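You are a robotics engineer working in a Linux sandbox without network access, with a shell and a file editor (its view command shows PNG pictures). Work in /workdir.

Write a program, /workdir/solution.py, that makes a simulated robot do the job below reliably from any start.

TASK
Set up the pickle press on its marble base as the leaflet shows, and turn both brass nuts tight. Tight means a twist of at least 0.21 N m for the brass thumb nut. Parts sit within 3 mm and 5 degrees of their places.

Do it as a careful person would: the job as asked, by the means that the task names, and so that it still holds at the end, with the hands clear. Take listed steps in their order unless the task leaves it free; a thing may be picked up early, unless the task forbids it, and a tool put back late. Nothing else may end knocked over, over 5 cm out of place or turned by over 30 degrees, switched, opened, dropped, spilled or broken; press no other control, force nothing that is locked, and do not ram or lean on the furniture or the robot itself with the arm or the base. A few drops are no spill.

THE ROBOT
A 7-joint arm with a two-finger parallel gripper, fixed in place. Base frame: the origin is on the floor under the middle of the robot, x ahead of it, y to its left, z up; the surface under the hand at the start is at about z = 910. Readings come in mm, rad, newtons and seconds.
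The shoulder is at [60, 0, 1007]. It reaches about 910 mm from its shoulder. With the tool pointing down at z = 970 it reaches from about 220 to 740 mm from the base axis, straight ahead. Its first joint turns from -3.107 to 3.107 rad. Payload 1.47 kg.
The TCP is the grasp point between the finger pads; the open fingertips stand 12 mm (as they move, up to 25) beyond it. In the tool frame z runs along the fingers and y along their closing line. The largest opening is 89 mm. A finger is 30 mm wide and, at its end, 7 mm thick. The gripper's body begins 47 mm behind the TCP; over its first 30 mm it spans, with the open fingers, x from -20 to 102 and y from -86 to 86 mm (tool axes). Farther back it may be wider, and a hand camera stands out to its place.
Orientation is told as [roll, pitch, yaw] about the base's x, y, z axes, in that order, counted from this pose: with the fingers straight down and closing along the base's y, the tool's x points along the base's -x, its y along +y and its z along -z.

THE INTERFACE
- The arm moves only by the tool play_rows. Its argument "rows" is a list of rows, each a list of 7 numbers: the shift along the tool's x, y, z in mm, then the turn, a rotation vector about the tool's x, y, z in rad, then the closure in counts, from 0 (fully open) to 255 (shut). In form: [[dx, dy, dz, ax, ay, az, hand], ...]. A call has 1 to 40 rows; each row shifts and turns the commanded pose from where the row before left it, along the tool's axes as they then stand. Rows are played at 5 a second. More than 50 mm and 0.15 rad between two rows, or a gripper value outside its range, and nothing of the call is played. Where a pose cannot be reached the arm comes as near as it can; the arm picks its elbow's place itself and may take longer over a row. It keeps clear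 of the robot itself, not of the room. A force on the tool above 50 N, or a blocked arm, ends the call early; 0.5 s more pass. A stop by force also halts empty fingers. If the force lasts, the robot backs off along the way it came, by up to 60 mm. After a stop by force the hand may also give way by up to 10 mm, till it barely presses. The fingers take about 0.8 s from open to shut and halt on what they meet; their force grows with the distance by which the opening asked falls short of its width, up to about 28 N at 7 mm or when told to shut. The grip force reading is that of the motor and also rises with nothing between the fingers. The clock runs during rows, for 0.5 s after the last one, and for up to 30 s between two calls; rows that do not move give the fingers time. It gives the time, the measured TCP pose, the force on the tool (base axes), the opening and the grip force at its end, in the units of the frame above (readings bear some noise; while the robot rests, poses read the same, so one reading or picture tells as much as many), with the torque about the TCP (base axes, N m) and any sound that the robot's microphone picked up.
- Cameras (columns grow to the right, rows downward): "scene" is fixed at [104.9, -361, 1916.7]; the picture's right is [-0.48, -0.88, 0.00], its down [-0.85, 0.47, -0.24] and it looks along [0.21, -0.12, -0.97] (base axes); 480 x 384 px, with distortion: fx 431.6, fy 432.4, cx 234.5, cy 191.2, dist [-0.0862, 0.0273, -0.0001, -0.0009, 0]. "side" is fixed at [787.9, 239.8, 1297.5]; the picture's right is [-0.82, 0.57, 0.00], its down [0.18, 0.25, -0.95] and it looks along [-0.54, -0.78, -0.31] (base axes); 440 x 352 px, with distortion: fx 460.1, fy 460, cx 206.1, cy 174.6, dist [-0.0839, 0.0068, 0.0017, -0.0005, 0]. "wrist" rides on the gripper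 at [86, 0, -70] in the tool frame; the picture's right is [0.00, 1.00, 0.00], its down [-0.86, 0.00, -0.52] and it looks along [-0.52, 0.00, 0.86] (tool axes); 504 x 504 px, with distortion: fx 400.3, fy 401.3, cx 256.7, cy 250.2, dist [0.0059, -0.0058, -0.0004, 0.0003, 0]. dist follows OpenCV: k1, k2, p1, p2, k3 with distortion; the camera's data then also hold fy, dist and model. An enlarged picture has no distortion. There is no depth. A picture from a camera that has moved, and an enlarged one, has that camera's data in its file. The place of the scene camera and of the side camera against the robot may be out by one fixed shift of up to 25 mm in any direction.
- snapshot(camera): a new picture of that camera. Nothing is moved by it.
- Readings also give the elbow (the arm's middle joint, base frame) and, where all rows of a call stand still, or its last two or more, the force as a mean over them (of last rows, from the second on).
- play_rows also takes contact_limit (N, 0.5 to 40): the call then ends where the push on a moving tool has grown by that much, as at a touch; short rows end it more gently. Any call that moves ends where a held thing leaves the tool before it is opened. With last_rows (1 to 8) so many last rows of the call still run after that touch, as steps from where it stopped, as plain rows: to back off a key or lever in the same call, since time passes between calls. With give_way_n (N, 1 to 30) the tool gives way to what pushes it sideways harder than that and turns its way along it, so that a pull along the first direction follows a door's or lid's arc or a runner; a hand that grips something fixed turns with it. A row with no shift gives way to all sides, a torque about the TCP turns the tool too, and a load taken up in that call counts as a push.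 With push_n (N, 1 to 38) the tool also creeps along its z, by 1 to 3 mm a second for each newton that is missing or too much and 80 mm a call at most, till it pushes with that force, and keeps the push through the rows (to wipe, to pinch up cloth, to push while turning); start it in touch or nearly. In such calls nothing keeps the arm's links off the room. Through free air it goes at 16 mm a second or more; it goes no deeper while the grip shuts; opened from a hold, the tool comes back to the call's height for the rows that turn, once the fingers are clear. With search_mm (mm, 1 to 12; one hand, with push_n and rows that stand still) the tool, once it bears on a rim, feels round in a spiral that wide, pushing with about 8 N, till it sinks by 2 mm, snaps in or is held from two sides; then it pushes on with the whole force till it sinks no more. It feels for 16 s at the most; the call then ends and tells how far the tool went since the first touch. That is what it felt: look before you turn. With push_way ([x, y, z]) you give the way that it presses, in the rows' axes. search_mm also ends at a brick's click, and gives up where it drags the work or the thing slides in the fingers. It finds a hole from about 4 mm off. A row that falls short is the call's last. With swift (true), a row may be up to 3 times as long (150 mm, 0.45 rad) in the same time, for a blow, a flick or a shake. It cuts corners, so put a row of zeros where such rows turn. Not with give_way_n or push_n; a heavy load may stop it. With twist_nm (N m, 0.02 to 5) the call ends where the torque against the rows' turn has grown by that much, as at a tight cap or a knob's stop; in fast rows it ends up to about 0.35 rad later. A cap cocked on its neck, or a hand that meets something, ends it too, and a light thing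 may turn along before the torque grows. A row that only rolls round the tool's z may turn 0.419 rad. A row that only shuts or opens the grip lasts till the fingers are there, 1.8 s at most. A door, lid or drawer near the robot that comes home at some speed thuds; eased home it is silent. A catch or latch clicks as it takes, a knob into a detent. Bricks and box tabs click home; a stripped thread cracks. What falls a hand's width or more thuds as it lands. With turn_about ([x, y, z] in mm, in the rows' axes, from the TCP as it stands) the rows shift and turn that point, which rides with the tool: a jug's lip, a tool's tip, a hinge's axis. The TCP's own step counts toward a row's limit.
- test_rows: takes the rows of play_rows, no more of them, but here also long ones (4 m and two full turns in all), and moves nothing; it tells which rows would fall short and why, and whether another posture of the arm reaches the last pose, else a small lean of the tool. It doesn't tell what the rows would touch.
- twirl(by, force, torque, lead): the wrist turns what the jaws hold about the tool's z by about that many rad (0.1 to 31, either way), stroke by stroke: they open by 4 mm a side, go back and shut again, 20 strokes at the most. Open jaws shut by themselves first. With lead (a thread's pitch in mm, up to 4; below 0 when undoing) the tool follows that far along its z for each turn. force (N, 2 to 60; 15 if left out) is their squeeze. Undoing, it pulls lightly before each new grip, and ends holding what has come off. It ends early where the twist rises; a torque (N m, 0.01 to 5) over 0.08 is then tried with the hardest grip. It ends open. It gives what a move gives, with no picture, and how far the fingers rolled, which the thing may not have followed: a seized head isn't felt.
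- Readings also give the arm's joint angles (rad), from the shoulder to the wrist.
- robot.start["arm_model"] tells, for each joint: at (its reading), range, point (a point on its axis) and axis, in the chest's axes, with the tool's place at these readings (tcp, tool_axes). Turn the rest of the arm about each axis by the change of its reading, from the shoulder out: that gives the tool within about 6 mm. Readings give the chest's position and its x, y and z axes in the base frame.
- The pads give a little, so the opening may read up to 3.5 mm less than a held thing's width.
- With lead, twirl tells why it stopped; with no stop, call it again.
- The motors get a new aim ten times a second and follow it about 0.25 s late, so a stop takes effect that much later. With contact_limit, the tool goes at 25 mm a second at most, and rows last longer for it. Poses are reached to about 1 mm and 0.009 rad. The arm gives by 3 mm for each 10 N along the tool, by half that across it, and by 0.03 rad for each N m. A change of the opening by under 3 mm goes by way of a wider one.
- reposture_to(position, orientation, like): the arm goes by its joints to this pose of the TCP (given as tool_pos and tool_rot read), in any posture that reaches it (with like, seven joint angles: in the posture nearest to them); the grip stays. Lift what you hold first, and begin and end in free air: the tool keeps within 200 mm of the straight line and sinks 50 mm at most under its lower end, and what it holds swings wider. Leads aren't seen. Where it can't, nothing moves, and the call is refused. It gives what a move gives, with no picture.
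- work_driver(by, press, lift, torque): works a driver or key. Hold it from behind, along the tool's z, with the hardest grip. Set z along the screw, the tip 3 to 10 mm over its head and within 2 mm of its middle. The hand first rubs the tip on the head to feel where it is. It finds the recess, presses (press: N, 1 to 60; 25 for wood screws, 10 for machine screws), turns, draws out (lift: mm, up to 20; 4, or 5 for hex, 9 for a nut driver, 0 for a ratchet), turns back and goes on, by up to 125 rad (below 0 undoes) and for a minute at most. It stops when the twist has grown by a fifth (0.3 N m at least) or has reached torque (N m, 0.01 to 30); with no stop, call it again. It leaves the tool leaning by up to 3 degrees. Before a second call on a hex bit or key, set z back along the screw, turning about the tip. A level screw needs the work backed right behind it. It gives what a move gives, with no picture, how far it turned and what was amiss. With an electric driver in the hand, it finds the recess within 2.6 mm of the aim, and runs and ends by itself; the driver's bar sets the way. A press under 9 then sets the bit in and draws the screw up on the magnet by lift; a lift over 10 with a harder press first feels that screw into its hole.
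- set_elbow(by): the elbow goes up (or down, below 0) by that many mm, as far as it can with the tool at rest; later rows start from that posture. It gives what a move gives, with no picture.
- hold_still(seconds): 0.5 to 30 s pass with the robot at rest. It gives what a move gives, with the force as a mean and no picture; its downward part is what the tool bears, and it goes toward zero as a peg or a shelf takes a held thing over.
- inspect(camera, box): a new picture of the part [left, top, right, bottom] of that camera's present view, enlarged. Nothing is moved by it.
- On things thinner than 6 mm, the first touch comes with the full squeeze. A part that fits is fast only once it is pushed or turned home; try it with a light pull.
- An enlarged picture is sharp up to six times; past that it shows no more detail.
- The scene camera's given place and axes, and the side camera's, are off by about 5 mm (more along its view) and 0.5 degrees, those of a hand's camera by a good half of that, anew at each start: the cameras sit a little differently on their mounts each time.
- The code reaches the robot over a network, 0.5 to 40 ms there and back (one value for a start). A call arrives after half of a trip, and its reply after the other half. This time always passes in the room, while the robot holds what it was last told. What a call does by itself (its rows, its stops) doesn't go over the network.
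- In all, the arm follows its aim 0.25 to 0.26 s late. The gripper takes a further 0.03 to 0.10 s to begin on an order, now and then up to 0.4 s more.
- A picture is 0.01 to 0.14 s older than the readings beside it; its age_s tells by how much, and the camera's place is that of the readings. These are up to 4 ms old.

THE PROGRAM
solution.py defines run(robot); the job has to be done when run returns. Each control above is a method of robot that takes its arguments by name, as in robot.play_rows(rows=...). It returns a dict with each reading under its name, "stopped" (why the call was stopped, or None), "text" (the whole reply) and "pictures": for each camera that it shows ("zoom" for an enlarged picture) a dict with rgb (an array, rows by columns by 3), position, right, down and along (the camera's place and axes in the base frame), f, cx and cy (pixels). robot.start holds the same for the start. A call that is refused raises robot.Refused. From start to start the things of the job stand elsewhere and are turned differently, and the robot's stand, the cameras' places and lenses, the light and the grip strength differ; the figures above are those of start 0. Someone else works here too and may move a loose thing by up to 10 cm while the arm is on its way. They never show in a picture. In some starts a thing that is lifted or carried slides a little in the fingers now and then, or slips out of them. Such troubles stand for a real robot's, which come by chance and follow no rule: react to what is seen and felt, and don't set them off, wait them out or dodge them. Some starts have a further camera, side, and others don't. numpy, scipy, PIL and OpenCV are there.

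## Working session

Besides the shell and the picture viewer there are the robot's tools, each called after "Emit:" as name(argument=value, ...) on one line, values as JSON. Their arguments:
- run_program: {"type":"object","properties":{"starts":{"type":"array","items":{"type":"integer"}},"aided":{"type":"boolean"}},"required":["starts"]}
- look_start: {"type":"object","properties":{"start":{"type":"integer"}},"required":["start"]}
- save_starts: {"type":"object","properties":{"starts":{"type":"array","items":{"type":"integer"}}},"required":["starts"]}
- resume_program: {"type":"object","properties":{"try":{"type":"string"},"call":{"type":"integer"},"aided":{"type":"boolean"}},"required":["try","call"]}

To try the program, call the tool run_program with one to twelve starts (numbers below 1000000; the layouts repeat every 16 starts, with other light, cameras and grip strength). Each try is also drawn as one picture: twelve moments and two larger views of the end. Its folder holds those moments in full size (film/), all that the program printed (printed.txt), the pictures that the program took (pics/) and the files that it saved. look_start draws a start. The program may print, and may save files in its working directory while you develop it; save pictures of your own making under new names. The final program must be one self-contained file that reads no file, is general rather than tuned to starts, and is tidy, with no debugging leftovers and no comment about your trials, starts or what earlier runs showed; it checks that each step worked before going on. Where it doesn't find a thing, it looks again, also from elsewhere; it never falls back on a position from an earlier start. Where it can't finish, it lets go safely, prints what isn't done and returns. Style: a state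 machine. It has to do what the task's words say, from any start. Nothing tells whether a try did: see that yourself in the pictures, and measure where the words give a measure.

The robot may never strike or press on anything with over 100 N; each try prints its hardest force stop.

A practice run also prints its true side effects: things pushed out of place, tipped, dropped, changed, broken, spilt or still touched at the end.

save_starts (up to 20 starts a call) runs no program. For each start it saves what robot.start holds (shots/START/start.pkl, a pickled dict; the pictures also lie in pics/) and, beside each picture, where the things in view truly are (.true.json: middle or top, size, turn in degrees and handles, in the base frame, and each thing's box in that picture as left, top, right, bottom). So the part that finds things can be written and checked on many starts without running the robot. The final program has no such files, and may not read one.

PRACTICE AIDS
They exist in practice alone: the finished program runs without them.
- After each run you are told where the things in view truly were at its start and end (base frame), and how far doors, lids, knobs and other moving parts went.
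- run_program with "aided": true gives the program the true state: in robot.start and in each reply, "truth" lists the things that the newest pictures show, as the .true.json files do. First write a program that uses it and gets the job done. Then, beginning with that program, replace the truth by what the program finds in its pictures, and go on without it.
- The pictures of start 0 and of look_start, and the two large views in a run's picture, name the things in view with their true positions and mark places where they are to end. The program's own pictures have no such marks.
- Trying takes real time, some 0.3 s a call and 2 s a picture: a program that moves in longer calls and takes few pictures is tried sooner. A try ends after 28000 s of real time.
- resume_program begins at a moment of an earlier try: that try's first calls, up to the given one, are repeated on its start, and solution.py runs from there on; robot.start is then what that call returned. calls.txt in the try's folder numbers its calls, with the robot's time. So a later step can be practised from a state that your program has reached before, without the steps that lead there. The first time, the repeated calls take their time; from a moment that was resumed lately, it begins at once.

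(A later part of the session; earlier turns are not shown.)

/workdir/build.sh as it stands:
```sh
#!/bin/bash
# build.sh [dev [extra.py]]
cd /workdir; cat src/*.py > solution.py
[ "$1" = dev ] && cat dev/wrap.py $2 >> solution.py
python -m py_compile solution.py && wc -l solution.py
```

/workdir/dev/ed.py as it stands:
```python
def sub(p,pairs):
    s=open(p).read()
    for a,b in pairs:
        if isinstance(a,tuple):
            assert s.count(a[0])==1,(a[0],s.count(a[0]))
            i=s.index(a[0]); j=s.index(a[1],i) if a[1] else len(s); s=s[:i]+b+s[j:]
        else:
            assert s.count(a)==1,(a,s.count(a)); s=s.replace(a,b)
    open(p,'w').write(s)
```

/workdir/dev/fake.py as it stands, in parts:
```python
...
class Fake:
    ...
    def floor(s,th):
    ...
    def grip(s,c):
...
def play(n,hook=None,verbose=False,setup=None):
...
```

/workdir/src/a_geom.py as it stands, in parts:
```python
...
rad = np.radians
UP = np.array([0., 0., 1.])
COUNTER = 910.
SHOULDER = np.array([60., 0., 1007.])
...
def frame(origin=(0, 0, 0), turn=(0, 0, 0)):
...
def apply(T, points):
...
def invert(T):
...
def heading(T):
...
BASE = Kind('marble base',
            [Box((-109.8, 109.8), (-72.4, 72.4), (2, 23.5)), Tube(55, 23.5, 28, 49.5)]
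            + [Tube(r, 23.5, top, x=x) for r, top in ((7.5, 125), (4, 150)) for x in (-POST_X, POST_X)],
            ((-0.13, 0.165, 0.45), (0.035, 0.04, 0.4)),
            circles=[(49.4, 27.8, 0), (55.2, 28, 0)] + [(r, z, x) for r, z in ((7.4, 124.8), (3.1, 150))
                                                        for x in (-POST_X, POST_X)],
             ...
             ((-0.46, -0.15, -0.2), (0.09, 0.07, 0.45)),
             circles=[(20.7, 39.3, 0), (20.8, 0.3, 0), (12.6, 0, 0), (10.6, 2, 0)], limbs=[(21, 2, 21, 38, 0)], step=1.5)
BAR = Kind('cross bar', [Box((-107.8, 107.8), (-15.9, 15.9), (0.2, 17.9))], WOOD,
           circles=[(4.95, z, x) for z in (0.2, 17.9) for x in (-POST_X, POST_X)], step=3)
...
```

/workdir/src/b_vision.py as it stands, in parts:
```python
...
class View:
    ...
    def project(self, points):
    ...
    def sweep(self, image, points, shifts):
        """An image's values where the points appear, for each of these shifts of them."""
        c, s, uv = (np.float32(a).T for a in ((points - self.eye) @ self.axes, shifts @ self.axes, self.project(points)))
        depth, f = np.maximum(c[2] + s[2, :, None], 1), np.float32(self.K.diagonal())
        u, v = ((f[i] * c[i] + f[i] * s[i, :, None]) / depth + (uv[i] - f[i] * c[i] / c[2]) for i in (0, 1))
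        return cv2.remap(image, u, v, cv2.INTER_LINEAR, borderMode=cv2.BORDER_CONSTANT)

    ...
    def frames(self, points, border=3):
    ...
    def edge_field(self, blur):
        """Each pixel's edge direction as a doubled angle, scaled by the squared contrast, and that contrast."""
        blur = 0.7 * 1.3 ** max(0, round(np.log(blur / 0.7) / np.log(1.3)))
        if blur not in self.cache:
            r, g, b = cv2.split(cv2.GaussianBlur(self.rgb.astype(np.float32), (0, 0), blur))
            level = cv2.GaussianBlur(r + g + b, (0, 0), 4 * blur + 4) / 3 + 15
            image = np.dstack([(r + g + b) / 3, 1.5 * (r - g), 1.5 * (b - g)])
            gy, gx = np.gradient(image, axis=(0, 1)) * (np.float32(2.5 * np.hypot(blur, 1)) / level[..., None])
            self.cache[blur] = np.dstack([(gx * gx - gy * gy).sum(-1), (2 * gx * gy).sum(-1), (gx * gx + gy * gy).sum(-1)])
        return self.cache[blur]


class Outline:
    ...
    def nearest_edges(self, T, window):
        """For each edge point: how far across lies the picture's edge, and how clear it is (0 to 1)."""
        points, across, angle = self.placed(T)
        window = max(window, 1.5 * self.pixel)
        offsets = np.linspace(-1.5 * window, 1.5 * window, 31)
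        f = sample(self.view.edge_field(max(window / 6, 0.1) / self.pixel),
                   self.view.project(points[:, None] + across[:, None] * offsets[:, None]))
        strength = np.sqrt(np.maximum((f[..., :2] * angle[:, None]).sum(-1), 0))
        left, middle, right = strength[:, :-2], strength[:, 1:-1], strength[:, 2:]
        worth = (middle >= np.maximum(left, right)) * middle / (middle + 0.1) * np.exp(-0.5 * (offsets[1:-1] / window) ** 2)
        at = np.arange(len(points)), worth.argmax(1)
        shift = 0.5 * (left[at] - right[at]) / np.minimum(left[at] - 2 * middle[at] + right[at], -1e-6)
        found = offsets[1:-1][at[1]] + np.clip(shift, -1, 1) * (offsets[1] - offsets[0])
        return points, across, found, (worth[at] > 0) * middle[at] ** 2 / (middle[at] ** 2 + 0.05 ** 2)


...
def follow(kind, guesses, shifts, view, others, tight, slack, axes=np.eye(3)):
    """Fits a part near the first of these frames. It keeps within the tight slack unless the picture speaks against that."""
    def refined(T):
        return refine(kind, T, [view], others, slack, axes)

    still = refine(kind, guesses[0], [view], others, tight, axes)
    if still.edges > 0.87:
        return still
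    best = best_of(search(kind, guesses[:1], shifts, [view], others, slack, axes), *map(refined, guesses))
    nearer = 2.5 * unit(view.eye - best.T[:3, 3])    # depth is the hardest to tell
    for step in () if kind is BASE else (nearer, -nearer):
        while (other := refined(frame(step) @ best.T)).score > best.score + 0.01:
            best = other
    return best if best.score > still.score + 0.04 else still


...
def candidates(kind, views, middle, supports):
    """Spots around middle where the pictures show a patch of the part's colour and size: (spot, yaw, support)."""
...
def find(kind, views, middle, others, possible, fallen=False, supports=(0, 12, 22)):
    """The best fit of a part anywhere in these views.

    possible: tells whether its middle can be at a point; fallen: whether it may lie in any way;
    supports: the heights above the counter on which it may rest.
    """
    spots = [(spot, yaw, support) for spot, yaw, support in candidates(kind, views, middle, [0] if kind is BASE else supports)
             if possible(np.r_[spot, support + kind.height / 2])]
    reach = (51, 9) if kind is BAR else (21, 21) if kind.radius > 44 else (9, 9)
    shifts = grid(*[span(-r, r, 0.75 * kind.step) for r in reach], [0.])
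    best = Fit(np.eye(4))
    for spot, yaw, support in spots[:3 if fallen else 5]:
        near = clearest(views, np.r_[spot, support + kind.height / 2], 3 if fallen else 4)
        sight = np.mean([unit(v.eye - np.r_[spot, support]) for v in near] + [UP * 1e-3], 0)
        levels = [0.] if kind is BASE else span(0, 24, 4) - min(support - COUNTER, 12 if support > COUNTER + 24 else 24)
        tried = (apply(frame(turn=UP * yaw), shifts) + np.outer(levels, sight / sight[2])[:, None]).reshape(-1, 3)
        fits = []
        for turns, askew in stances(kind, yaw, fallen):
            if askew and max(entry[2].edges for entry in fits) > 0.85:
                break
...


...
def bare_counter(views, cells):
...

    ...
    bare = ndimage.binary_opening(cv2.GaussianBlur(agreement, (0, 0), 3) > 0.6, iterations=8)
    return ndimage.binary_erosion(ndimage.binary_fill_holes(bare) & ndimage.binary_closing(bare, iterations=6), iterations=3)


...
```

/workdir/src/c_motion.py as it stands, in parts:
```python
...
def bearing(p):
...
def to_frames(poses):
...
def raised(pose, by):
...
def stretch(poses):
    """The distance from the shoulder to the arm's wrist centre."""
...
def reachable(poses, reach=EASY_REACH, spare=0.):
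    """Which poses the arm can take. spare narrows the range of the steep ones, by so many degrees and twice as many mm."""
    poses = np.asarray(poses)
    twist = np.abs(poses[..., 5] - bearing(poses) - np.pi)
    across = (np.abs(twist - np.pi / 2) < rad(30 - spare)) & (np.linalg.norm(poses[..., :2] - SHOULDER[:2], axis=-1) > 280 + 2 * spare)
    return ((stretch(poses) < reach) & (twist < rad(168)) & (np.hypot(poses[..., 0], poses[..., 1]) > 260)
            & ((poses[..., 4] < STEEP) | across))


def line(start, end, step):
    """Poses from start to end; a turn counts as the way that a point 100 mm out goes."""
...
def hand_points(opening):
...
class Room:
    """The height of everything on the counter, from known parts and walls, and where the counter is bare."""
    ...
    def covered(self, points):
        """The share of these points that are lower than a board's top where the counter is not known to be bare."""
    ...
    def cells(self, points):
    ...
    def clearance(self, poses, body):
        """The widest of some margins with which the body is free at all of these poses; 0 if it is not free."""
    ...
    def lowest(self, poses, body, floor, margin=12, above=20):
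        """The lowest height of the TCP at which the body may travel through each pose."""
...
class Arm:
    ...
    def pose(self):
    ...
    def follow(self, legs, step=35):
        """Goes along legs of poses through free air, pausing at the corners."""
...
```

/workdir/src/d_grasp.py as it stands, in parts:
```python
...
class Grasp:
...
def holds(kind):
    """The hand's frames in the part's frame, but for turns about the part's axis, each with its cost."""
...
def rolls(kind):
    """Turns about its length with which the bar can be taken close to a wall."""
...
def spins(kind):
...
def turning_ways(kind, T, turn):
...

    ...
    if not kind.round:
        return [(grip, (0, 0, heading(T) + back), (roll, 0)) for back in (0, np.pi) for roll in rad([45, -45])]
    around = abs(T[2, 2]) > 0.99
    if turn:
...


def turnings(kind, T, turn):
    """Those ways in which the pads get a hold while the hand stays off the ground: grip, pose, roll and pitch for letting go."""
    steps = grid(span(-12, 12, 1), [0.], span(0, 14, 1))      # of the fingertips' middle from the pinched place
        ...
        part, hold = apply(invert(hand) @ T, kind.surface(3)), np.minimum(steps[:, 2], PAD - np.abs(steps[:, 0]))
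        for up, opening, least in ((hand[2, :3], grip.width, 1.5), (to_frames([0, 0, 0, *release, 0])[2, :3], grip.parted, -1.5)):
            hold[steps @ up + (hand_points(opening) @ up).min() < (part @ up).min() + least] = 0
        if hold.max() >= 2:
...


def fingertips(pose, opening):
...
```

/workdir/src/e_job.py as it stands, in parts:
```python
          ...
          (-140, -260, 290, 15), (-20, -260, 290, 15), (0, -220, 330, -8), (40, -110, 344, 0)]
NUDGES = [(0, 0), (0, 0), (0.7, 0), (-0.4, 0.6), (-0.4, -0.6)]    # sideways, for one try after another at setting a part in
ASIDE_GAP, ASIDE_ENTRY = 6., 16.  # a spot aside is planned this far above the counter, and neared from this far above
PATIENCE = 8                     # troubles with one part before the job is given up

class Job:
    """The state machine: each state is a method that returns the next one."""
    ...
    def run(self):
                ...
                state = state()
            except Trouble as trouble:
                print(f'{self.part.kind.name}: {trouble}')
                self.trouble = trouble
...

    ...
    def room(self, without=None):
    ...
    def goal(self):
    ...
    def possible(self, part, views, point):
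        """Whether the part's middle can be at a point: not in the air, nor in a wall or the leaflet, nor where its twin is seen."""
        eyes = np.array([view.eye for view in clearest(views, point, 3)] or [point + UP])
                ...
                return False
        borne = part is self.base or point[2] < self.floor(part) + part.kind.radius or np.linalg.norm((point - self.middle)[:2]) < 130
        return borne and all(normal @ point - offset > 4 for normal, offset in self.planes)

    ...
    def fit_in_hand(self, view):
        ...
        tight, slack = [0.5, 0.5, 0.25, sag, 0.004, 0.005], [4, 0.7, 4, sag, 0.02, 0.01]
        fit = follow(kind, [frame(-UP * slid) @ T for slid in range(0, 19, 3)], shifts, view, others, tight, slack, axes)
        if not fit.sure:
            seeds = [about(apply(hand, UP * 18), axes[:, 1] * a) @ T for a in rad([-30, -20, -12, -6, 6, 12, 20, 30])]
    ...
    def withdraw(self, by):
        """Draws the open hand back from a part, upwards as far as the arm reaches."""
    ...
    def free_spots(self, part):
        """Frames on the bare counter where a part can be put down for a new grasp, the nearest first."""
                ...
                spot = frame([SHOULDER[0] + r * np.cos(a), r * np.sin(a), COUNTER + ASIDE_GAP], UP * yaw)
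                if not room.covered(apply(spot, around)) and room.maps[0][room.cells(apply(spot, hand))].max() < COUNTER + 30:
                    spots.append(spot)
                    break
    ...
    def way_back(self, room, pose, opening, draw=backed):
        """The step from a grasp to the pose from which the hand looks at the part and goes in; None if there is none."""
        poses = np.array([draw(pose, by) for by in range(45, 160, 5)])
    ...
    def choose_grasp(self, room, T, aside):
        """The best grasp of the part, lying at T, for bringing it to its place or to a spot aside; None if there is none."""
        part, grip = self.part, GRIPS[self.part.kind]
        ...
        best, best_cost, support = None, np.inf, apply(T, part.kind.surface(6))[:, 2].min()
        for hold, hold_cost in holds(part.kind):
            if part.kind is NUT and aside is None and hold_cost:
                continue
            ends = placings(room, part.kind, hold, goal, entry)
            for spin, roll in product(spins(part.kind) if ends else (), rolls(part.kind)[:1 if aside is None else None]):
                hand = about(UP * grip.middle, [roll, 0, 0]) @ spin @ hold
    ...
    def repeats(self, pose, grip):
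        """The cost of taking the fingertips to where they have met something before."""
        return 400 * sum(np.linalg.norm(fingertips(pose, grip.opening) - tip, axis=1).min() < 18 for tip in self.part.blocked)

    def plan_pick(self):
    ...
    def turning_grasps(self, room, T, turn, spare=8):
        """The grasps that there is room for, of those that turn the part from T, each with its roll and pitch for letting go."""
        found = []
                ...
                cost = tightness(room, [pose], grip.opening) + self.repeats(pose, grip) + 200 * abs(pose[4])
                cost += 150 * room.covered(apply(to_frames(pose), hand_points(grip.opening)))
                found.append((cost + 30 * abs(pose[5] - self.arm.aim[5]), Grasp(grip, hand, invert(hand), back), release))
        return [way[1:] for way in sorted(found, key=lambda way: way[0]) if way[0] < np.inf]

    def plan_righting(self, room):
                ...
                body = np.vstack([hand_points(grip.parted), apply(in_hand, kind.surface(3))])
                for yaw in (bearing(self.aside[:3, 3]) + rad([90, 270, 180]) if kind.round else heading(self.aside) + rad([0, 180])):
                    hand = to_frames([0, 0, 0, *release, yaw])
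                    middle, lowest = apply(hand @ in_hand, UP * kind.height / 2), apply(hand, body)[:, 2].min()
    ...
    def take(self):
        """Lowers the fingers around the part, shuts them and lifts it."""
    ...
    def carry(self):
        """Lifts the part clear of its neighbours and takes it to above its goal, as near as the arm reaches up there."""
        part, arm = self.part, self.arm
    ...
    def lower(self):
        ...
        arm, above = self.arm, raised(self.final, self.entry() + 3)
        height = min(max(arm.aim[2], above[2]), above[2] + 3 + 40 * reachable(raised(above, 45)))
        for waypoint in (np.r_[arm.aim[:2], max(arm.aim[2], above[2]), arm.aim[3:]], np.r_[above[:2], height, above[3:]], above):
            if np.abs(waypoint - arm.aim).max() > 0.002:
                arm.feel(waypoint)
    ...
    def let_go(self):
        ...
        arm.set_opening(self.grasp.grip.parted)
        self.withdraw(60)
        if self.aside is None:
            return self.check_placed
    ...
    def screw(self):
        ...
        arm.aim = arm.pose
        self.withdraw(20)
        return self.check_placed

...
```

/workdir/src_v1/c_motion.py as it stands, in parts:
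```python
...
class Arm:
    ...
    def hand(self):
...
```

```bash
cd /workdir && rm -rf src_v3 && cp -r src src_v3 && python - <<'E'
exec(open('dev/ed.py').read())
sub('src/a_geom.py',[
("(10.6, 2, 0)], limbs=[(21, 2, 21, 38, 0)], step=1.5)","(10.6, 2, 0)],\n             limbs=[(21, 2, 21, 38, 0)], step=1.5)"),
])
sub('src/b_vision.py',[
("""        c, s, uv = (np.float32(a).T for a in ((points - self.eye) @ self.axes, shifts @ self.axes, self.project(points)))
""","""        c, s = np.float32((points - self.eye) @ self.axes).T, np.float32(shifts @ self.axes).T
        uv = np.float32(self.project(points)).T
"""),
("np.dstack([(gx * gx - gy * gy).sum(-1), (2 * gx * gy).sum(-1), (gx * gx + gy * gy).sum(-1)])",
 "np.dstack([a.sum(-1) for a in (gx * gx - gy * gy, 2 * gx * gy, gx * gx + gy * gy)])"),
("""        worth = (middle >= np.maximum(left, right)) * middle / (middle + 0.1) * np.exp(-0.5 * (offsets[1:-1] / window) ** 2)
""","""        peaks = middle >= np.maximum(left, right)
        worth = peaks * middle / (middle + 0.1) * np.exp(-0.5 * (offsets[1:-1] / window) ** 2)
"""),
("Fits a part near the first of these frames. It keeps within the tight slack unless the picture speaks against that.",
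 "Fits a part near the first of these frames, within the tight slack unless the picture speaks against that."),
("""    spots = [(spot, yaw, support) for spot, yaw, support in candidates(kind, views, middle, [0] if kind is BASE else supports)
             if possible(np.r_[spot, support + kind.height / 2])]
""","""    spots = candidates(kind, views, middle, [0] if kind is BASE else supports)
    spots = [(spot, yaw, support) for spot, yaw, support in spots if possible(np.r_[spot, support + kind.height / 2])]
"""),
("""    return ndimage.binary_erosion(ndimage.binary_fill_holes(bare) & ndimage.binary_closing(bare, iterations=6), iterations=3)
""","""    bare = ndimage.binary_fill_holes(bare) & ndimage.binary_closing(bare, iterations=6)
    return ndimage.binary_erosion(bare, iterations=3)
"""),
])
sub('src/c_motion.py',[
("Which poses the arm can take. spare narrows the range of the steep ones, by so many degrees and twice as many mm.",
 "Which poses the arm can take. spare narrows the range of steep ones by so many degrees and twice as many mm."),
("""    across = (np.abs(twist - np.pi / 2) < rad(30 - spare)) & (np.linalg.norm(poses[..., :2] - SHOULDER[:2], axis=-1) > 280 + 2 * spare)
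""","""    out = np.linalg.norm(poses[..., :2] - SHOULDER[:2], axis=-1)
    across = (np.abs(twist - np.pi / 2) < rad(30 - spare)) & (out > 280 + 2 * spare)
"""),
])
sub('src/d_grasp.py',[
('"""Those ways in which the pads get a hold while the hand stays off the ground: grip, pose, roll and pitch for letting go."""',
 '"""Those ways in which the pads get a hold while the hand stays off the ground, with the pose for taking it."""'),
("""        for up, opening, least in ((hand[2, :3], grip.width, 1.5), (to_frames([0, 0, 0, *release, 0])[2, :3], grip.parted, -1.5)):
""","""        turned = to_frames([0, 0, 0, *release, 0])
        for up, opening, least in ((hand[2, :3], grip.width, 1.5), (turned[2, :3], grip.parted, -1.5)):
"""),
])
sub('src/e_job.py',[
("NUDGES = [(0, 0), (0, 0), (0.7, 0), (-0.4, 0.6), (-0.4, -0.6)]    # sideways, for one try after another at setting a part in\n",
 "NUDGES = [(0, 0), (0, 0), (0.7, 0), (-0.4, 0.6), (-0.4, -0.6)]    # sideways, for each attempt at seating a part\n"),
("PATIENCE = 8                     # troubles","PATIENCE = 8                      # troubles"),
("Whether the part's middle can be at a point: not in the air, nor in a wall or the leaflet, nor where its twin is seen.",
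 "Whether the part can be at a point: not in the air, in a wall or the leaflet, or where its twin is seen."),
("""        borne = part is self.base or point[2] < self.floor(part) + part.kind.radius or np.linalg.norm((point - self.middle)[:2]) < 130
""","""        on_press = np.linalg.norm((point - self.middle)[:2]) < 130
        borne = part is self.base or on_press or point[2] < self.floor(part) + part.kind.radius
"""),
("""        fit = follow(kind, [frame(-UP * slid) @ T for slid in range(0, 19, 3)], shifts, view, others, tight, slack, axes)
""","""        guesses = [frame(-UP * slid) @ T for slid in range(0, 19, 3)]
        fit = follow(kind, guesses, shifts, view, others, tight, slack, axes)
"""),
("""                if not room.covered(apply(spot, around)) and room.maps[0][room.cells(apply(spot, hand))].max() < COUNTER + 30:
""","""                highest = room.maps[0][room.cells(apply(spot, hand))].max()
                if highest < COUNTER + 30 and not room.covered(apply(spot, around)):
"""),
("The step from a grasp to the pose from which the hand looks at the part and goes in; None if there is none.",
 "The step from a grasp to the pose from which the hand looks at the part and goes in, if there is one."),
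("The best grasp of the part, lying at T, for bringing it to its place or to a spot aside; None if there is none.",
 "The best grasp, if any, of the part lying at T, for bringing it to its place or to a spot aside."),
("""        for hold, hold_cost in holds(part.kind):
""","""        rolled = rolls(part.kind)[:1 if aside is None else None]
        for hold, hold_cost in holds(part.kind):
"""),
("product(spins(part.kind) if ends else (), rolls(part.kind)[:1 if aside is None else None]):","product(spins(part.kind) if ends else (), rolled):"),
("""        return 400 * sum(np.linalg.norm(fingertips(pose, grip.opening) - tip, axis=1).min() < 18 for tip in self.part.blocked)
""","""        tips = fingertips(pose, grip.opening)
        return 400 * sum(np.linalg.norm(tips - tip, axis=1).min() < 18 for tip in self.part.blocked)
"""),
("The grasps that there is room for, of those that turn the part from T, each with its roll and pitch for letting go.",
 "The grasps with room to turn the part from T, the best first, each with its roll and pitch for letting go."),
("""                cost += 150 * room.covered(apply(to_frames(pose), hand_points(grip.opening)))
                found.append((cost + 30 * abs(pose[5] - self.arm.aim[5]), Grasp(grip, hand, invert(hand), back), release))
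""","""                cost += 150 * room.covered(apply(to_frames(pose), hand_points(grip.opening)))
                cost += 30 * abs(pose[5] - self.arm.aim[5])
                found.append((cost, Grasp(grip, hand, invert(hand), back), release))
"""),
("""                for yaw in (bearing(self.aside[:3, 3]) + rad([90, 270, 180]) if kind.round else heading(self.aside) + rad([0, 180])):
""","""                ahead = bearing(self.aside[:3, 3])
                for yaw in ahead + rad([90, 270, 180]) if kind.round else heading(self.aside) + rad([0, 180]):
"""),
("Lifts the part clear of its neighbours and takes it to above its goal, as near as the arm reaches up there.",
 "Lifts the part clear of its neighbours and takes it to above its goal, as near as the arm reaches."),
("""        height = min(max(arm.aim[2], above[2]), above[2] + 3 + 40 * reachable(raised(above, 45)))
        for waypoint in (np.r_[arm.aim[:2], max(arm.aim[2], above[2]), arm.aim[3:]], np.r_[above[:2], height, above[3:]], above):
""","""        start = raised(arm.aim, max(above[2] - arm.aim[2], 0))
        over = raised(above, min(start[2] - above[2], 3 + 40 * reachable(raised(above, 45))))
        for waypoint in (start, over, above):
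"""),
("            except Trouble as trouble:\n                print(f'{self.part.kind.name}","            except (Trouble, ValueError, cv2.error) as trouble:    # the last two: a picture with too little in it\n                print(f'{self.part.kind.name}"),
])
E
./build.sh; awk 'length>120{print FILENAME":"FNR": "length}' src/*.py; python dev/fake.py 6 13 2>&1 | cut -c1-150 & python dev/fake2.py 20 21 2>&1 | cut -c1-200; wait
```

```text
1731 solution.py
thumb nut: no free way leads there
The press is set up and both nuts are tight.
layout 6: sim 440s calls 166 pics 63 cpu 23s; tight: [('set_down', 'dish', 3.0, 'base'), ('set_down', 'basket', 4.5, 'dish'), ('let_go', 'basket', 3.3
The press is set up and both nuts are tight.
layout 13: sim 431s calls 168 pics 62 cpu 18s; tight: [('set_down', 'dish', 2.8, 'base'), ('set_down', 'basket', 4.7, 'dish'), ('set_down', 'plate', 3
   pressing block 180   cross bar 90   thumb nut 180   thumb nut 180
      pinched pressing block tilt 180 at [ -0.07   0.   -14.  ] hand [  0.   0. 336.]
      pinched pressing block tilt 180 at [ -1.04  -0.07 -12.08] hand [  0.  60. 261.]
      pinched pressing block tilt 90 at [ -0.13  -0.2  -13.  ] hand [ 0. 60. 89.]
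cross bar: the hand finds no way to take it
cross bar: the hand finds no way to take it
cross bar: the hand finds no way to take it
cross bar: the hand finds no way to take it
cross bar: the hand finds no way to take it
cross bar: the hand finds no way to take it
cross bar: the hand finds no way to take it
cross bar: the hand finds no way to take it
Not done: cross bar, thumb nut, thumb nut
layout 4: sim 279s calls 188 pics 61 cpu 30s; tight: [('set_down', 'dish', 5.0, 'base'), ('set_down', 'plate', 3.2, 'basket'), ('take', 'block', 1.6, 'counter'), ('put_aside', 'block', 3.0, 'counter')
   pressing block 180   thumb nut 180   thumb nut 180
      pinched pressing block tilt 180 at [ -0.08   0.37 -13.97] hand [  0.   0. 310.]
      pinched pressing block tilt 180 at [ -1.11  -0.18 -12.2 ] hand [  0.  60. 108.]
      pinched pressing block tilt 90 at [  0.21   0.18 -13.19] hand [  0.  60. 271.]
      pinched thumb nut tilt 180 at [ 9.98 -0.02 -3.9 ] hand [  0.   0. 114.]
      pinched thumb nut tilt 180 at [-12.08   0.06  -1.97] hand [  0.  60. 258.]
      pinched thumb nut tilt 90 at [-1.87 -0.23 -4.12] hand [  0.  60. 273.]
      pinched thumb nut tilt 180 at [10.02  0.1  -4.04] hand [  0.   0. 105.]
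      pinched thumb nut tilt 180 at [-11.9   -0.12  -1.95] hand [  0.  60. 108.]
      pinched thumb nut tilt 90 at [-1.9   0.21 -4.01] hand [  0.  60. 273.]
The press is set up and both nuts are tight.
layout 5: sim 657s calls 307 pics 86 cpu 34s; tight: [('set_down', 'plate', 3.2, 'basket'), ('take', 'block', 1.9, 'counter'), ('put_aside', 'block', 2.5, 'counter'), ('let_go', 'block', 2.5, 'counter
```

```bash
cd /workdir && cat > /tmp/a.py <<'E'
exec(open('/workdir/dev/fake.py').read().split("if __name__")[0])
_r=Room.route
def r(self,start,goal,body,floor):
    try: return _r(self,start,goal,body,floor)
    except Trouble:
        print('start',start[:3],np.degrees(start[3:]),stretch(start),'goal',goal[:3],np.degrees(goal[3:]),stretch(goal),'floor',floor,'need',self.lowest(start,body,floor),self.lowest(goal,body,floor))
        p=line(start,goal,20); print(np.c_[p[:,:3],self.lowest(p,body,floor),stretch(p)])
        raise
Room.route=r
for s in range(3):
    np.random.seed(s); play(6)
E
python /tmp/a.py 2>&1 | cut -c1-170 | head -60
```

```text
start [ 516.17  420.03 1093.06] [ 0.  0. 69.] 637.8355151621723 goal [606.34 148.78 993.16] [ 0.  0. 75.] 542.7722149292321 floor 950.0 need [1112.23] [981.4]
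[[ 516.17  420.03 1093.06 1112.23  637.84]
 [ 521.8   403.08 1086.82 1112.23  628.5 ]
 [ 527.44  386.13 1080.58 1112.23  619.56]
 [ 533.07  369.17 1074.33 1096.17  611.01]
 [ 538.71  352.22 1068.09 1096.17  602.87]
 [ 544.34  335.27 1061.84 1060.17  595.16]
 [ 549.98  318.31 1055.6  1048.3   587.9 ]
 [ 555.62  301.36 1049.36 1041.17  581.1 ]
 [ 561.25  284.41 1043.11  993.3   574.77]
 [ 566.89  267.45 1036.87  993.3   568.92]
 [ 572.52  250.5  1030.62  973.4   563.58]
 [ 578.16  233.55 1024.38  973.4   558.76]
 [ 583.8   216.59 1018.14  973.4   554.46]
 [ 589.43  199.64 1011.89  973.4   550.7 ]
 [ 595.07  182.69 1005.65  981.4   547.5 ]
 [ 600.7   165.73  999.4   981.4   544.85]
 [ 606.34  148.78  993.16  981.4   542.77]]
thumb nut: no free way leads there
The press is set up and both nuts are tight.
layout 6: sim 440s calls 166 pics 63 cpu 22s; tight: [('set_down', 'dish', 3.1, 'base'), ('set_down', 'basket', 4.6, 'base'), ('let_go', 'basket', 3.0, 'base'), ('set_dow
The press is set up and both nuts are tight.
layout 6: sim 432s calls 159 pics 61 cpu 18s; tight: [('set_down', 'dish', 2.8, 'base'), ('set_down', 'basket', 4.5, 'dish'), ('set_down', 'plate', 3.4, 'basket'), ('set_
The press is set up and both nuts are tight.
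layout 6: sim 428s calls 159 pics 61 cpu 17s; tight: [('set_down', 'dish', 3.0, 'base'), ('set_down', 'basket', 4.9, 'dish'), ('let_go', 'basket', 3.4, 'base'), ('set_dow
```

```bash
cd /workdir && python - <<'E'
exec(open('dev/ed.py').read())
sub('src/e_job.py',[("        self.withdraw(20)\n","        self.withdraw(60)\n")])
E
cat > /tmp/a.py <<'E'
exec(open('/workdir/dev/fake2.py').read().split("for seed in")[0])
_p=Job.plan_righting
def p(self,room):
    r=_p(self,room)
    if not r and self.part.kind is BAR:
        T=self.part.T; print('bar',self.part.middle,np.degrees(heading(T)),T[:3,2],'spots',len(self.free_spots(self.part)))
        for grip,pose,release in turnings(BAR,T,np.pi/2):
            print(pose[:3],np.degrees(pose[3:]),reachable(pose,spare=8),stretch(pose),room.clearance([pose],hand_points(grip.opening)),self.way_back(room,pose,grip.opening,raised))
        raise SystemExit
    return r
Job.plan_righting=p
seed=20; play(4,setup=setup)
E
python /tmp/a.py 2>&1 | cut -c1-170 | tail
```

```text
   pressing block 180   cross bar 90   thumb nut 180   thumb nut 180
      pinched pressing block tilt 180 at [ -0.21  -0.01 -13.99] hand [  0.   0. 336.]
      pinched pressing block tilt 180 at [ -1.     0.27 -11.9 ] hand [  0.  60. 261.]
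      pinched pressing block tilt 90 at [  0.08   0.05 -12.86] hand [ 0. 60. 89.]
bar [ 180.96 -707.01  945.79] -42.0 [-0.67 -0.74  0.  ] spots 63
[ 186.87 -712.4   964.75] [  0.   0. -42.] False 679.1489916739146 6 None
[ 186.87 -712.4   964.75] [  0.   0. -42.] False 679.1489916739146 6 None
[ 174.98 -701.7   964.75] [  0.   0. 138.] False 667.1857151676209 6 None
[ 174.98 -701.7   964.75] [  0.   0. 138.] False 667.1857151676209 6 None
```

```bash
cd /workdir && python - <<'E'
exec(open('dev/ed.py').read())
sub('src/d_grasp.py',[("""        return [(grip, (0, 0, heading(T) + back), (roll, 0)) for back in (0, np.pi) for roll in rad([45, -45])]
""","""        return [(grip, (0, pitch, heading(T) + back), Rotation.from_euler('yx', [pitch, roll]).as_euler('xyz')[:2])
                for pitch, back, roll in product(rad([0, -12, -22]), (0, np.pi), rad([45, -45]))]
""")])
E
python dev/fake2.py 20 2>&1 | cut -c1-200 | grep -v "nut tilt\|block tilt" & python dev/fake2.py 24 26 2>&1 | cut -c1-200| grep -v "nut tilt\|block tilt"; wait; ./build.sh
```

```text
   pressing block 180   cross bar 90   thumb nut 180   thumb nut 180
      pinched cross bar tilt 90 at [10.04 -0.2  -3.89] hand [  0. -22.  38.]
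The press is set up and both nuts are tight.
layout 4: sim 688s calls 324 pics 90 cpu 39s; tight: [('set_down', 'dish', 4.9, 'base'), ('set_down', 'plate', 3.5, 'basket'), ('take', 'block', 1.5, 'counter'), ('put_aside', 'block', 3.0, 'counter')
   pressing block 180   thumb nut 90   thumb nut 40
thumb nut: the fingers shut to 29.6 mm instead of 15.8 mm
thumb nut: the fingers shut to 29.6 mm instead of 15.8 mm
thumb nut: the fingers shut to 29.6 mm instead of 15.8 mm
thumb nut: the fingers shut to 29.6 mm instead of 15.8 mm
thumb nut: the fingers shut to 29.6 mm instead of 15.8 mm
thumb nut: the fingers shut to 29.6 mm instead of 15.8 mm
thumb nut: the fingers shut to 29.6 mm instead of 15.8 mm
thumb nut: the fingers shut to 29.6 mm instead of 15.8 mm
Not done: thumb nut, thumb nut
layout 8: sim 390s calls 266 pics 84 cpu 33s; tight: [('set_down', 'dish', 4.4, 'base'), ('set_down', 'plate', 3.3, 'basket'), ('take', 'block', 1.6, 'counter'), ('put_aside', 'block', 3.0, 'counter')
   pressing block 180   thumb nut 180   thumb nut 180
The press is set up and both nuts are tight.
layout 10: sim 659s calls 307 pics 86 cpu 32s; tight: [('set_down', 'dish', 4.6, 'base'), ('set_down', 'plate', 3.4, 'basket'), ('take', 'block', 1.8, 'counter'), ('put_aside', 'block', 0.6, 'counter'
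1732 solution.py
```

Emit:
run_program(starts=[100,101,102,103,104,105,106,107])

```text
start 100: the program ran to its end; ended at 705 s after 263 calls; force stops 0; side effects: none; picture: runs/034_start100/film.png
truly, at the start (base frame, mm): press base middle [389.0, -502.0, 985.0], turned -135.0 degrees; drip dish middle [594.0, -370.0, 934.0], turned -135.0 degrees; cucumber basket middle [467.0, -298.0, 955.0], turned -29.0 degrees; wooden pressing plate middle [295.0, -679.0, 940.0], turned -132.0 degrees; green pressing block middle [229.0, -626.0, 942.0], turned -132.0 degrees; cross bar middle [181.0, -707.0, 939.0], turned -42.0 degrees; brass thumb nut middle [204.0, -560.0, 930.0], turned -132.0 degrees; brass thumb nut middle [150.0, -600.0, 930.0], turned -13.0 degrees; blender plug middle [-53.0, -562.0, 1060.0], turned 135.0 degrees; bar board middle [223.0, -661.0, 920.0], turned -132.0 degrees
truly, at the end (base frame, mm): press base middle [389.0, -502.0, 985.0], turned -135.0 degrees; drip dish middle [388.0, -501.0, 946.0], turned -153.0 degrees; cucumber basket middle [389.0, -501.0, 972.0], turned -29.0 degrees; wooden pressing plate middle [389.0, -501.0, 1001.0], turned -133.0 degrees; green pressing block middle [389.0, -501.0, 1014.0], turned -132.0 degrees; cross bar middle [388.0, -503.0, 1044.0], turned 44.0 degrees; brass thumb nut middle [450.0, -441.0, 1061.0], turned 136.0 degrees; brass thumb nut middle [328.0, -562.0, 1061.0], turned -106.0 degrees; pickle press leaflet middle [544.0, -615.0, 1055.0], turned -135.0 degrees; bar board middle [223.0, -661.0, 920.0], turned -132.0 degrees; blender plug middle [-53.0, -562.0, 1060.0], turned 135.0 degrees; dish board middle [537.0, -353.0, 916.0], turned -135.0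 degrees; blender cord middle [153.0, -765.0, 925.0]; bowl cupboard drawer middle [237.0, -484.0, 786.0], slid to 0.0 (shut 0.0, open 475.0); wine glass middle [410.0, -860.0, 1032.0], turned -135.0 degrees
truly, parts that move: cancel button slides from 0 (shut) to 2 (open) mm: -0 at the start, -0 to -0 on the way, -0 at the end; browning dial turns from 0 (shut) to 250 (open) degrees: 0 at the start, 0 to 0 on the way, 0 at the end; bowl cupboard drawer slides from 0 (shut) to 475 (open) mm: 0 at the start, 0 to 0 on the way, 0 at the end; toaster lever slides from 0 (shut) to 48 (open) mm: -0 at the start, -0 to -0 on the way, -0 at the end; blender speed dial turns from 0 (shut) to 120 (open) degrees: 0 at the start, 0 to 0 on the way, 0 at the end
cross bar: it slipped out of the fingers
The press is set up and both nuts are tight.

start 101: the program ran to its end; ended at 650 s after 235 calls; force stops 0; side effects: none; picture: runs/034_start101/film.png
truly, at the start (base frame, mm): press base middle [389.0, -431.0, 985.0], turned -135.0 degrees; drip dish middle [594.0, -300.0, 934.0], turned -135.0 degrees; cucumber basket middle [499.0, -182.0, 955.0], turned -141.0 degrees; wooden pressing plate middle [312.0, -602.0, 940.0], turned -135.0 degrees; green pressing block middle [222.0, -566.0, 942.0], turned -55.0 degrees; cross bar middle [196.0, -624.0, 939.0], turned -45.0 degrees; brass thumb nut middle [208.0, -475.0, 930.0], turned -81.0 degrees; brass thumb nut middle [183.0, -522.0, 930.0], turned -135.0 degrees; blender plug middle [-53.0, -491.0, 1060.0], turned 135.0 degrees
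truly, at the end (base frame, mm): press base middle [389.0, -431.0, 985.0], turned -135.0 degrees; drip dish middle [389.0, -432.0, 946.0], turned -135.0 degrees; cucumber basket middle [389.0, -432.0, 972.0], turned -105.0 degrees; wooden pressing plate middle [389.0, -431.0, 1001.0], turned -105.0 degrees; green pressing block middle [388.0, -431.0, 1014.0], turned -58.0 degrees; cross bar middle [388.0, -431.0, 1044.0], turned 45.0 degrees; brass thumb nut middle [328.0, -492.0, 1061.0], turned -179.0 degrees; brass thumb nut middle [450.0, -370.0, 1061.0], turned 131.0 degrees; pickle press leaflet middle [544.0, -544.0, 1055.0], turned -135.0 degrees; bar board middle [241.0, -580.0, 920.0], turned -135.0 degrees; wine glass middle [410.0, -789.0, 1032.0], turned -135.0 degrees; blender cord middle [153.0, -694.0, 925.0]; blender plug middle [-53.0, -491.0, 1060.0], turned 135.0 degrees; dish board middle [537.0, -283.0, 916.0], turned -135.0 degrees; bowl cupboard drawer middle [237.0, -413.0, 786.0], slid to 0.0 (shut 0.0, open 475.0); nearly spent towel roll middle [613.0, -644.0, 932.0], turned -127.0 degrees
truly, parts that move: cancel button slides from 0 (shut) to 2 (open) mm: -0 at the start, -0 to -0 on the way, -0 at the end; bowl cupboard drawer slides from 0 (shut) to 475 (open) mm: 0 at the start, 0 to 0 on the way, 0 at the end; browning dial turns from 0 (shut) to 250 (open) degrees: 0 at the start, 0 to 0 on the way, 0 at the end; toaster lever slides from 0 (shut) to 48 (open) mm: -0 at the start, -0 to -0 on the way, -0 at the end
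cucumber basket: it slipped out of the fingers
The press is set up and both nuts are tight.

start 102: the program ran to its end; ended at 854 s after 402 calls; force stops 0; side effects: none; picture: runs/034_start102/film.png
truly, at the start (base frame, mm): press base middle [474.0, 357.0, 985.0], turned 54.0 degrees; drip dish middle [348.0, 605.0, 934.0], turned -40.0 degrees; cucumber basket middle [248.0, 509.0, 955.0], turned -39.0 degrees; wooden pressing plate middle [651.0, 296.0, 940.0], turned -43.0 degrees; green pressing block middle [597.0, 230.0, 942.0], turned -43.0 degrees; cross bar middle [698.0, 141.0, 919.0], turned 46.0 degrees; brass thumb nut middle [641.0, 196.0, 930.0], turned -46.0 degrees; brass thumb nut middle [606.0, 149.0, 930.0], turned 130.0 degrees; dish board middle [336.0, 547.0, 916.0], turned -40.0 degrees; pickle press leaflet middle [615.0, 544.0, 1055.0], turned -45.0 degrees
truly, at the end (base frame, mm): press base middle [474.0, 358.0, 985.0], turned 53.0 degrees; drip dish middle [474.0, 359.0, 946.0], turned -61.0 degrees; cucumber basket middle [474.0, 359.0, 972.0], turned -47.0 degrees; wooden pressing plate middle [474.0, 359.0, 1001.0], turned -50.0 degrees; green pressing block middle [474.0, 359.0, 1014.0], turned -52.0 degrees; cross bar middle [474.0, 358.0, 1044.0], turned 53.0 degrees; brass thumb nut middle [525.0, 427.0, 1061.0], turned -129.0 degrees; brass thumb nut middle [422.0, 290.0, 1067.0], turned 68.0 degrees; bar board middle [632.0, 225.0, 920.0], turned -43.0 degrees; pickle press leaflet middle [615.0, 544.0, 1055.0], turned -45.0 degrees; dish board middle [336.0, 547.0, 916.0], turned -40.0 degrees; blender plug middle [562.0, -53.0, 1060.0], turned -135.0 degrees; bowl cupboard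 drawer middle [484.0, 237.0, 786.0], slid to 0.0 (shut 0.0, open 475.0)
truly, parts that move: bowl cupboard drawer slides from 0 (shut) to 475 (open) mm: 0 at the start, 0 to 0 on the way, 0 at the end; cancel button slides from 0 (shut) to 2 (open) mm: -0 at the start, -0 to -0 on the way, -0 at the end; browning dial turns from 0 (shut) to 250 (open) degrees: 0 at the start, 0 to 0 on the way, 0 at the end; toaster lever slides from 0 (shut) to 48 (open) mm: -0 at the start, -0 to -0 on the way, -0 at the end; blender speed dial turns from 0 (shut) to 120 (open) degrees: 0 at the start, 0 to 0 on the way, 0 at the end
thumb nut: it slipped out of the fingers
thumb nut: the fingers met something on their way down
thumb nut: the fingers met something on their way down
thumb nut: the fingers met something on their way down
thumb nut: the fingers met something on their way down
thumb nut: it slipped out of the fingers
thumb nut: it slipped out of the fingers
Not done: thumb nut

start 103: the program ran to its end; ended at 606 s after 219 calls; force stops 0; side effects: none; picture: runs/034_start103/film.png
truly, at the start (base frame, mm): press base middle [341.0, -396.0, 985.0], turned 130.0 degrees; drip dish middle [583.0, -268.0, 934.0], turned -132.0 degrees; cucumber basket middle [458.0, -236.0, 955.0], turned -132.0 degrees; wooden pressing plate middle [296.0, -602.0, 940.0], turned -138.0 degrees; green pressing block middle [236.0, -543.0, 942.0], turned -138.0 degrees; cross bar middle [179.0, -619.0, 939.0], turned -48.0 degrees; brass thumb nut middle [217.0, -474.0, 930.0], turned -138.0 degrees; brass thumb nut middle [171.0, -516.0, 930.0], turned -138.0 degrees; dish board middle [525.0, -255.0, 916.0], turned -132.0 degrees; pickle press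 leaflet middle [544.0, -544.0, 1055.0], turned -135.0 degrees; bar board middle [226.0, -577.0, 920.0], turned -138.0 degrees; blender plug middle [-53.0, -491.0, 1060.0], turned 135.0 degrees; bowl cupboard drawer middle [237.0, -413.0, 786.0], slid to 0.0 (shut 0.0, open 475.0)
truly, at the end (base frame, mm): press base middle [341.0, -396.0, 985.0], turned 130.0 degrees; drip dish middle [341.0, -395.0, 946.0], turned -136.0 degrees; cucumber basket middle [341.0, -395.0, 972.0], turned -136.0 degrees; wooden pressing plate middle [341.0, -395.0, 1001.0], turned -128.0 degrees; green pressing block middle [341.0, -395.0, 1014.0], turned -144.0 degrees; cross bar middle [342.0, -396.0, 1044.0], turned -50.0 degrees; brass thumb nut middle [396.0, -462.0, 1061.0], turned 123.0 degrees; brass thumb nut middle [286.0, -330.0, 1061.0], turned 124.0 degrees; dish board middle [525.0, -255.0, 916.0], turned -132.0 degrees; pickle press leaflet middle [544.0, -544.0, 1055.0], turned -135.0 degrees; bar board middle [226.0, -577.0, 920.0], turned -138.0 degrees; blender plug middle [-53.0, -491.0, 1060.0], turned 135.0 degrees; bowl cupboard drawer middle [237.0, -413.0, 786.0], slid to 0.0 (shut 0.0, open 475.0)
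truly, parts that move: bowl cupboard drawer slides from 0 (shut) to 475 (open) mm: 0 at the start, 0 to 0 on the way, 0 at the end; cancel button slides from 0 (shut) to 2 (open) mm: -0 at the start, -0 to -0 on the way, -0 at the end; browning dial turns from 0 (shut) to 250 (open) degrees: 0 at the start, 0 to 0 on the way, 0 at the end; blender speed dial turns from 0 (shut) to 120 (open) degrees: 0 at the start, 0 to 0 on the way, 0 at the end
The press is set up and both nuts are tight.

start 104: the program ran to its end; ended at 595 s after 213 calls; force stops 0; side effects: none; picture: runs/034_start104/film.png
truly, at the start (base frame, mm): press base middle [389.0, -502.0, 985.0], turned -135.0 degrees; drip dish middle [594.0, -370.0, 934.0], turned -135.0 degrees; cucumber basket middle [502.0, -250.0, 955.0], turned 26.0 degrees; wooden pressing plate middle [312.0, -672.0, 940.0], turned -135.0 degrees; green pressing block middle [225.0, -634.0, 942.0], turned 38.0 degrees; cross bar middle [196.0, -695.0, 939.0], turned -45.0 degrees; brass thumb nut middle [248.0, -573.0, 930.0], turned 146.0 degrees; brass thumb nut middle [177.0, -577.0, 930.0], turned 158.0 degrees; dish board middle [537.0, -353.0, 916.0], turned -135.0 degrees
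truly, at the end (base frame, mm): press base middle [389.0, -501.0, 985.0], turned -135.0 degrees; drip dish middle [388.0, -502.0, 946.0], turned -135.0 degrees; cucumber basket middle [388.0, -501.0, 972.0], turned 27.0 degrees; wooden pressing plate middle [388.0, -501.0, 1001.0], turned -131.0 degrees; green pressing block middle [388.0, -500.0, 1014.0], turned 52.0 degrees; cross bar middle [389.0, -502.0, 1044.0], turned 45.0 degrees; brass thumb nut middle [449.0, -441.0, 1061.0], turned 44.0 degrees; brass thumb nut middle [328.0, -562.0, 1061.0], turned 65.0 degrees; bar board middle [241.0, -650.0, 920.0], turned -135.0 degrees; pickle press leaflet middle [544.0, -615.0, 1055.0], turned -135.0 degrees; blender plug middle [-53.0, -562.0, 1060.0], turned 135.0 degrees; dish board middle [537.0, -353.0, 916.0], turned -135.0 degrees; blender cord middle [153.0, -765.0, 925.0]; bowl cupboard drawer middle [237.0, -484.0, 786.0], slid to 0.0 (shut 0.0, open 475.0); wine glass middle [410.0, -860.0, 1032.0], turned -135.0 degrees
truly, parts that move: cancel button slides from 0 (shut) to 2 (open) mm: -0 at the start, -0 to -0 on the way, -0 at the end; browning dial turns from 0 (shut) to 250 (open) degrees: 0 at the start, 0 to 0 on the way, 0 at the end; bowl cupboard drawer slides from 0 (shut) to 475 (open) mm: 0 at the start, 0 to 0 on the way, 0 at the end; toaster lever slides from 0 (shut) to 48 (open) mm: -0 at the start, -0 to -0 on the way, -0 at the end; blender speed dial turns from 0 (shut) to 120 (open) degrees: 0 at the start, 0 to 0 on the way, 0 at the end
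The press is set up and both nuts are tight.

start 105: the program ran to its end; ended at 136 s after 130 calls; force stops 0; side effects: none; picture: runs/034_start105/film.png
truly, at the start (base frame, mm): press base middle [328.0, -390.0, 985.0], turned -39.0 degrees; drip dish middle [583.0, -307.0, 934.0], turned -136.0 degrees; cucumber basket middle [418.0, -254.0, 955.0], turned -160.0 degrees; wooden pressing plate middle [297.0, -606.0, 940.0], turned -133.0 degrees; green pressing block middle [255.0, -524.0, 942.0], turned -47.0 degrees; cross bar middle [182.0, -632.0, 939.0], turned -43.0 degrees; brass thumb nut middle [208.0, -485.0, 930.0], turned -133.0 degrees; brass thumb nut middle [165.0, -530.0, 930.0], turned -133.0 degrees; dish board middle [527.0, -289.0, 916.0], turned -136.0 degrees
truly, at the end (base frame, mm): press base middle [328.0, -390.0, 985.0], turned -39.0 degrees; drip dish middle [583.0, -307.0, 934.0], turned -136.0 degrees; cucumber basket middle [418.0, -254.0, 955.0], turned -160.0 degrees; wooden pressing plate middle [297.0, -606.0, 940.0], turned -133.0 degrees; green pressing block middle [255.0, -524.0, 942.0], turned -47.0 degrees; cross bar middle [182.0, -632.0, 939.0], turned -43.0 degrees; brass thumb nut middle [208.0, -485.0, 930.0], turned -133.0 degrees; brass thumb nut middle [165.0, -530.0, 930.0], turned -133.0 degrees; dish board middle [527.0, -289.0, 916.0], turned -136.0 degrees
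truly, parts that move: bowl cupboard drawer slides from 0 (shut) to 475 (open) mm: 0 at the start, 0 to 0 on the way, 0 at the end
marble base: the robot refused a move (it found no way there; nothing moved)
marble base: the robot refused a move (it found no way there; nothing moved)
marble base: the robot refused a move (it found no way there; nothing moved)
marble base: the robot refused a move (it found no way there; nothing moved)
marble base: the robot refused a move (it found no way there; nothing moved)
marble base: the robot refused a move (it found no way there; nothing moved)
marble base: the robot refused a move (it found no way there; nothing moved)
marble base: the robot refused a move (it found no way there; nothing moved)
Not done: drip dish, cucumber basket, pressing plate, pressing block, cross bar, thumb nut, thumb nut

start 106: the program ran to its end; ended at 596 s after 213 calls; force stops 0; side effects: none; picture: runs/034_start106/film.png
truly, at the start (base frame, mm): press base middle [389.0, -431.0, 985.0], turned -135.0 degrees; drip dish middle [598.0, -285.0, 934.0], turned -130.0 degrees; cucumber basket middle [481.0, -209.0, 955.0], turned 37.0 degrees; wooden pressing plate middle [312.0, -602.0, 940.0], turned -135.0 degrees; green pressing block middle [236.0, -563.0, 942.0], turned 39.0 degrees; cross bar middle [196.0, -624.0, 939.0], turned -45.0 degrees; brass thumb nut middle [226.0, -478.0, 930.0], turned -135.0 degrees; brass thumb nut middle [183.0, -522.0, 930.0], turned -135.0 degrees; blender plug middle [-53.0, -491.0, 1060.0], turned 135.0 degrees; bar board middle [241.0, -580.0, 920.0], turned -135.0 degrees; pickle press leaflet middle [544.0, -544.0, 1055.0], turned -135.0 degrees; bowl cupboard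 drawer middle [237.0, -413.0, 786.0], slid to 0.0 (shut 0.0, open 475.0); blender cord middle [153.0, -694.0, 925.0]
truly, at the end (base frame, mm): press base middle [389.0, -431.0, 985.0], turned -135.0 degrees; drip dish middle [389.0, -431.0, 946.0], turned -130.0 degrees; cucumber basket middle [390.0, -432.0, 972.0], turned 39.0 degrees; wooden pressing plate middle [389.0, -431.0, 1001.0], turned -121.0 degrees; green pressing block middle [389.0, -431.0, 1014.0], turned 38.0 degrees; cross bar middle [389.0, -431.0, 1044.0], turned 45.0 degrees; brass thumb nut middle [328.0, -492.0, 1061.0], turned 132.0 degrees; brass thumb nut middle [450.0, -370.0, 1061.0], turned 131.0 degrees; pickle press leaflet middle [544.0, -544.0, 1055.0], turned -135.0 degrees; bar board middle [241.0, -580.0, 920.0], turned -135.0 degrees; wine glass middle [410.0, -789.0, 1032.0], turned -135.0 degrees; blender cord middle [153.0, -694.0, 925.0]; blender plug middle [-53.0, -491.0, 1060.0], turned 135.0 degrees; dish board middle [540.0, -272.0, 916.0], turned -130.0 degrees; bowl cupboard drawer middle [237.0, -413.0, 786.0], slid to 0.0 (shut 0.0, open 475.0); nearly spent towel roll middle [613.0, -644.0, 932.0], turned -127.0 degrees
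truly, parts that move: bowl cupboard drawer slides from 0 (shut) to 475 (open) mm: 0 at the start, 0 to 0 on the way, 0 at the end; cancel button slides from 0 (shut) to 2 (open) mm: -0 at the start, -0 to -0 on the way, -0 at the end; browning dial turns from 0 (shut) to 250 (open) degrees: 0 at the start, 0 to 0 on the way, 0 at the end; toaster lever slides from 0 (shut) to 48 (open) mm: -0 at the start, -0 to -0 on the way, -0 at the end; blender speed dial turns from 0 (shut) to 120 (open) degrees: 0 at the start, 0 to 0 on the way, 0 at the end
The press is set up and both nuts are tight.

start 107: the program ran to its end; ended at 901 s after 348 calls; force stops 0; side effects: none; picture: runs/034_start107/film.png
truly, at the start (base frame, mm): press base middle [318.0, -502.0, 985.0], turned -135.0 degrees; drip dish middle [523.0, -370.0, 934.0], turned -135.0 degrees; cucumber basket middle [446.0, -247.0, 955.0], turned -34.0 degrees; wooden pressing plate middle [212.0, -684.0, 940.0], turned -133.0 degrees; green pressing block middle [146.0, -630.0, 942.0], turned -133.0 degrees; cross bar middle [97.0, -711.0, 939.0], turned -43.0 degrees; brass thumb nut middle [122.0, -563.0, 930.0], turned -133.0 degrees; brass thumb nut middle [80.0, -609.0, 930.0], turned -133.0 degrees; dish board middle [467.0, -353.0, 916.0], turned -135.0 degrees; pickle press leaflet middle [474.0, -615.0, 1055.0], turned -135.0 degrees
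truly, at the end (base frame, mm): press base middle [318.0, -502.0, 985.0], turned -135.0 degrees; drip dish middle [319.0, -502.0, 946.0], turned -135.0 degrees; cucumber basket middle [318.0, -502.0, 972.0], turned -33.0 degrees; wooden pressing plate middle [318.0, -502.0, 1001.0], turned -139.0 degrees; green pressing block middle [319.0, -502.0, 1014.0], turned -118.0 degrees; cross bar middle [319.0, -502.0, 1044.0], turned 45.0 degrees; brass thumb nut middle [379.0, -441.0, 1061.0], turned 87.0 degrees; brass thumb nut middle [257.0, -562.0, 1061.0], turned 135.0 degrees; pickle press leaflet middle [474.0, -615.0, 1055.0], turned -135.0 degrees; bar board middle [140.0, -665.0, 920.0], turned -133.0 degrees; wine glass middle [340.0, -860.0, 1032.0], turned -135.0 degrees; dish board middle [467.0, -353.0, 916.0], turned -135.0 degrees; blender cord middle [82.0, -765.0, 925.0]; blender plug middle [-123.0, -562.0, 1060.0], turned 135.0 degrees; bowl cupboard drawer middle [166.0, -484.0, 786.0], slid to 0.0 (shut 0.0, open 475.0); nearly spent towel roll middle [542.0, -714.0, 932.0], turned -127.0 degrees
truly, parts that move: cancel button slides from 0 (shut) to 2 (open) mm: -0 at the start, -0 to -0 on the way, -0 at the end; browning dial turns from 0 (shut) to 250 (open) degrees: 0 at the start, 0 to 0 on the way, 0 at the end; bowl cupboard drawer slides from 0 (shut) to 475 (open) mm: 0 at the start, 0 to 0 on the way, 0 at the end; toaster lever slides from 0 (shut) to 48 (open) mm: -0 at the start, -0 to -0 on the way, -0 at the end; blender speed dial turns from 0 (shut) to 120 (open) degrees: 0 at the start, 0 to 0 on the way, 0 at the end
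cucumber basket: it sits 6.3 mm beside and 2.7 mm above its place, tilted by 3.3 degrees
pressing plate: it slipped out of the fingers
pressing plate: it sits 1.7 mm beside and -3.0 mm above its place, tilted by 0.5 degrees
The press is set up and both nuts are tight.
```

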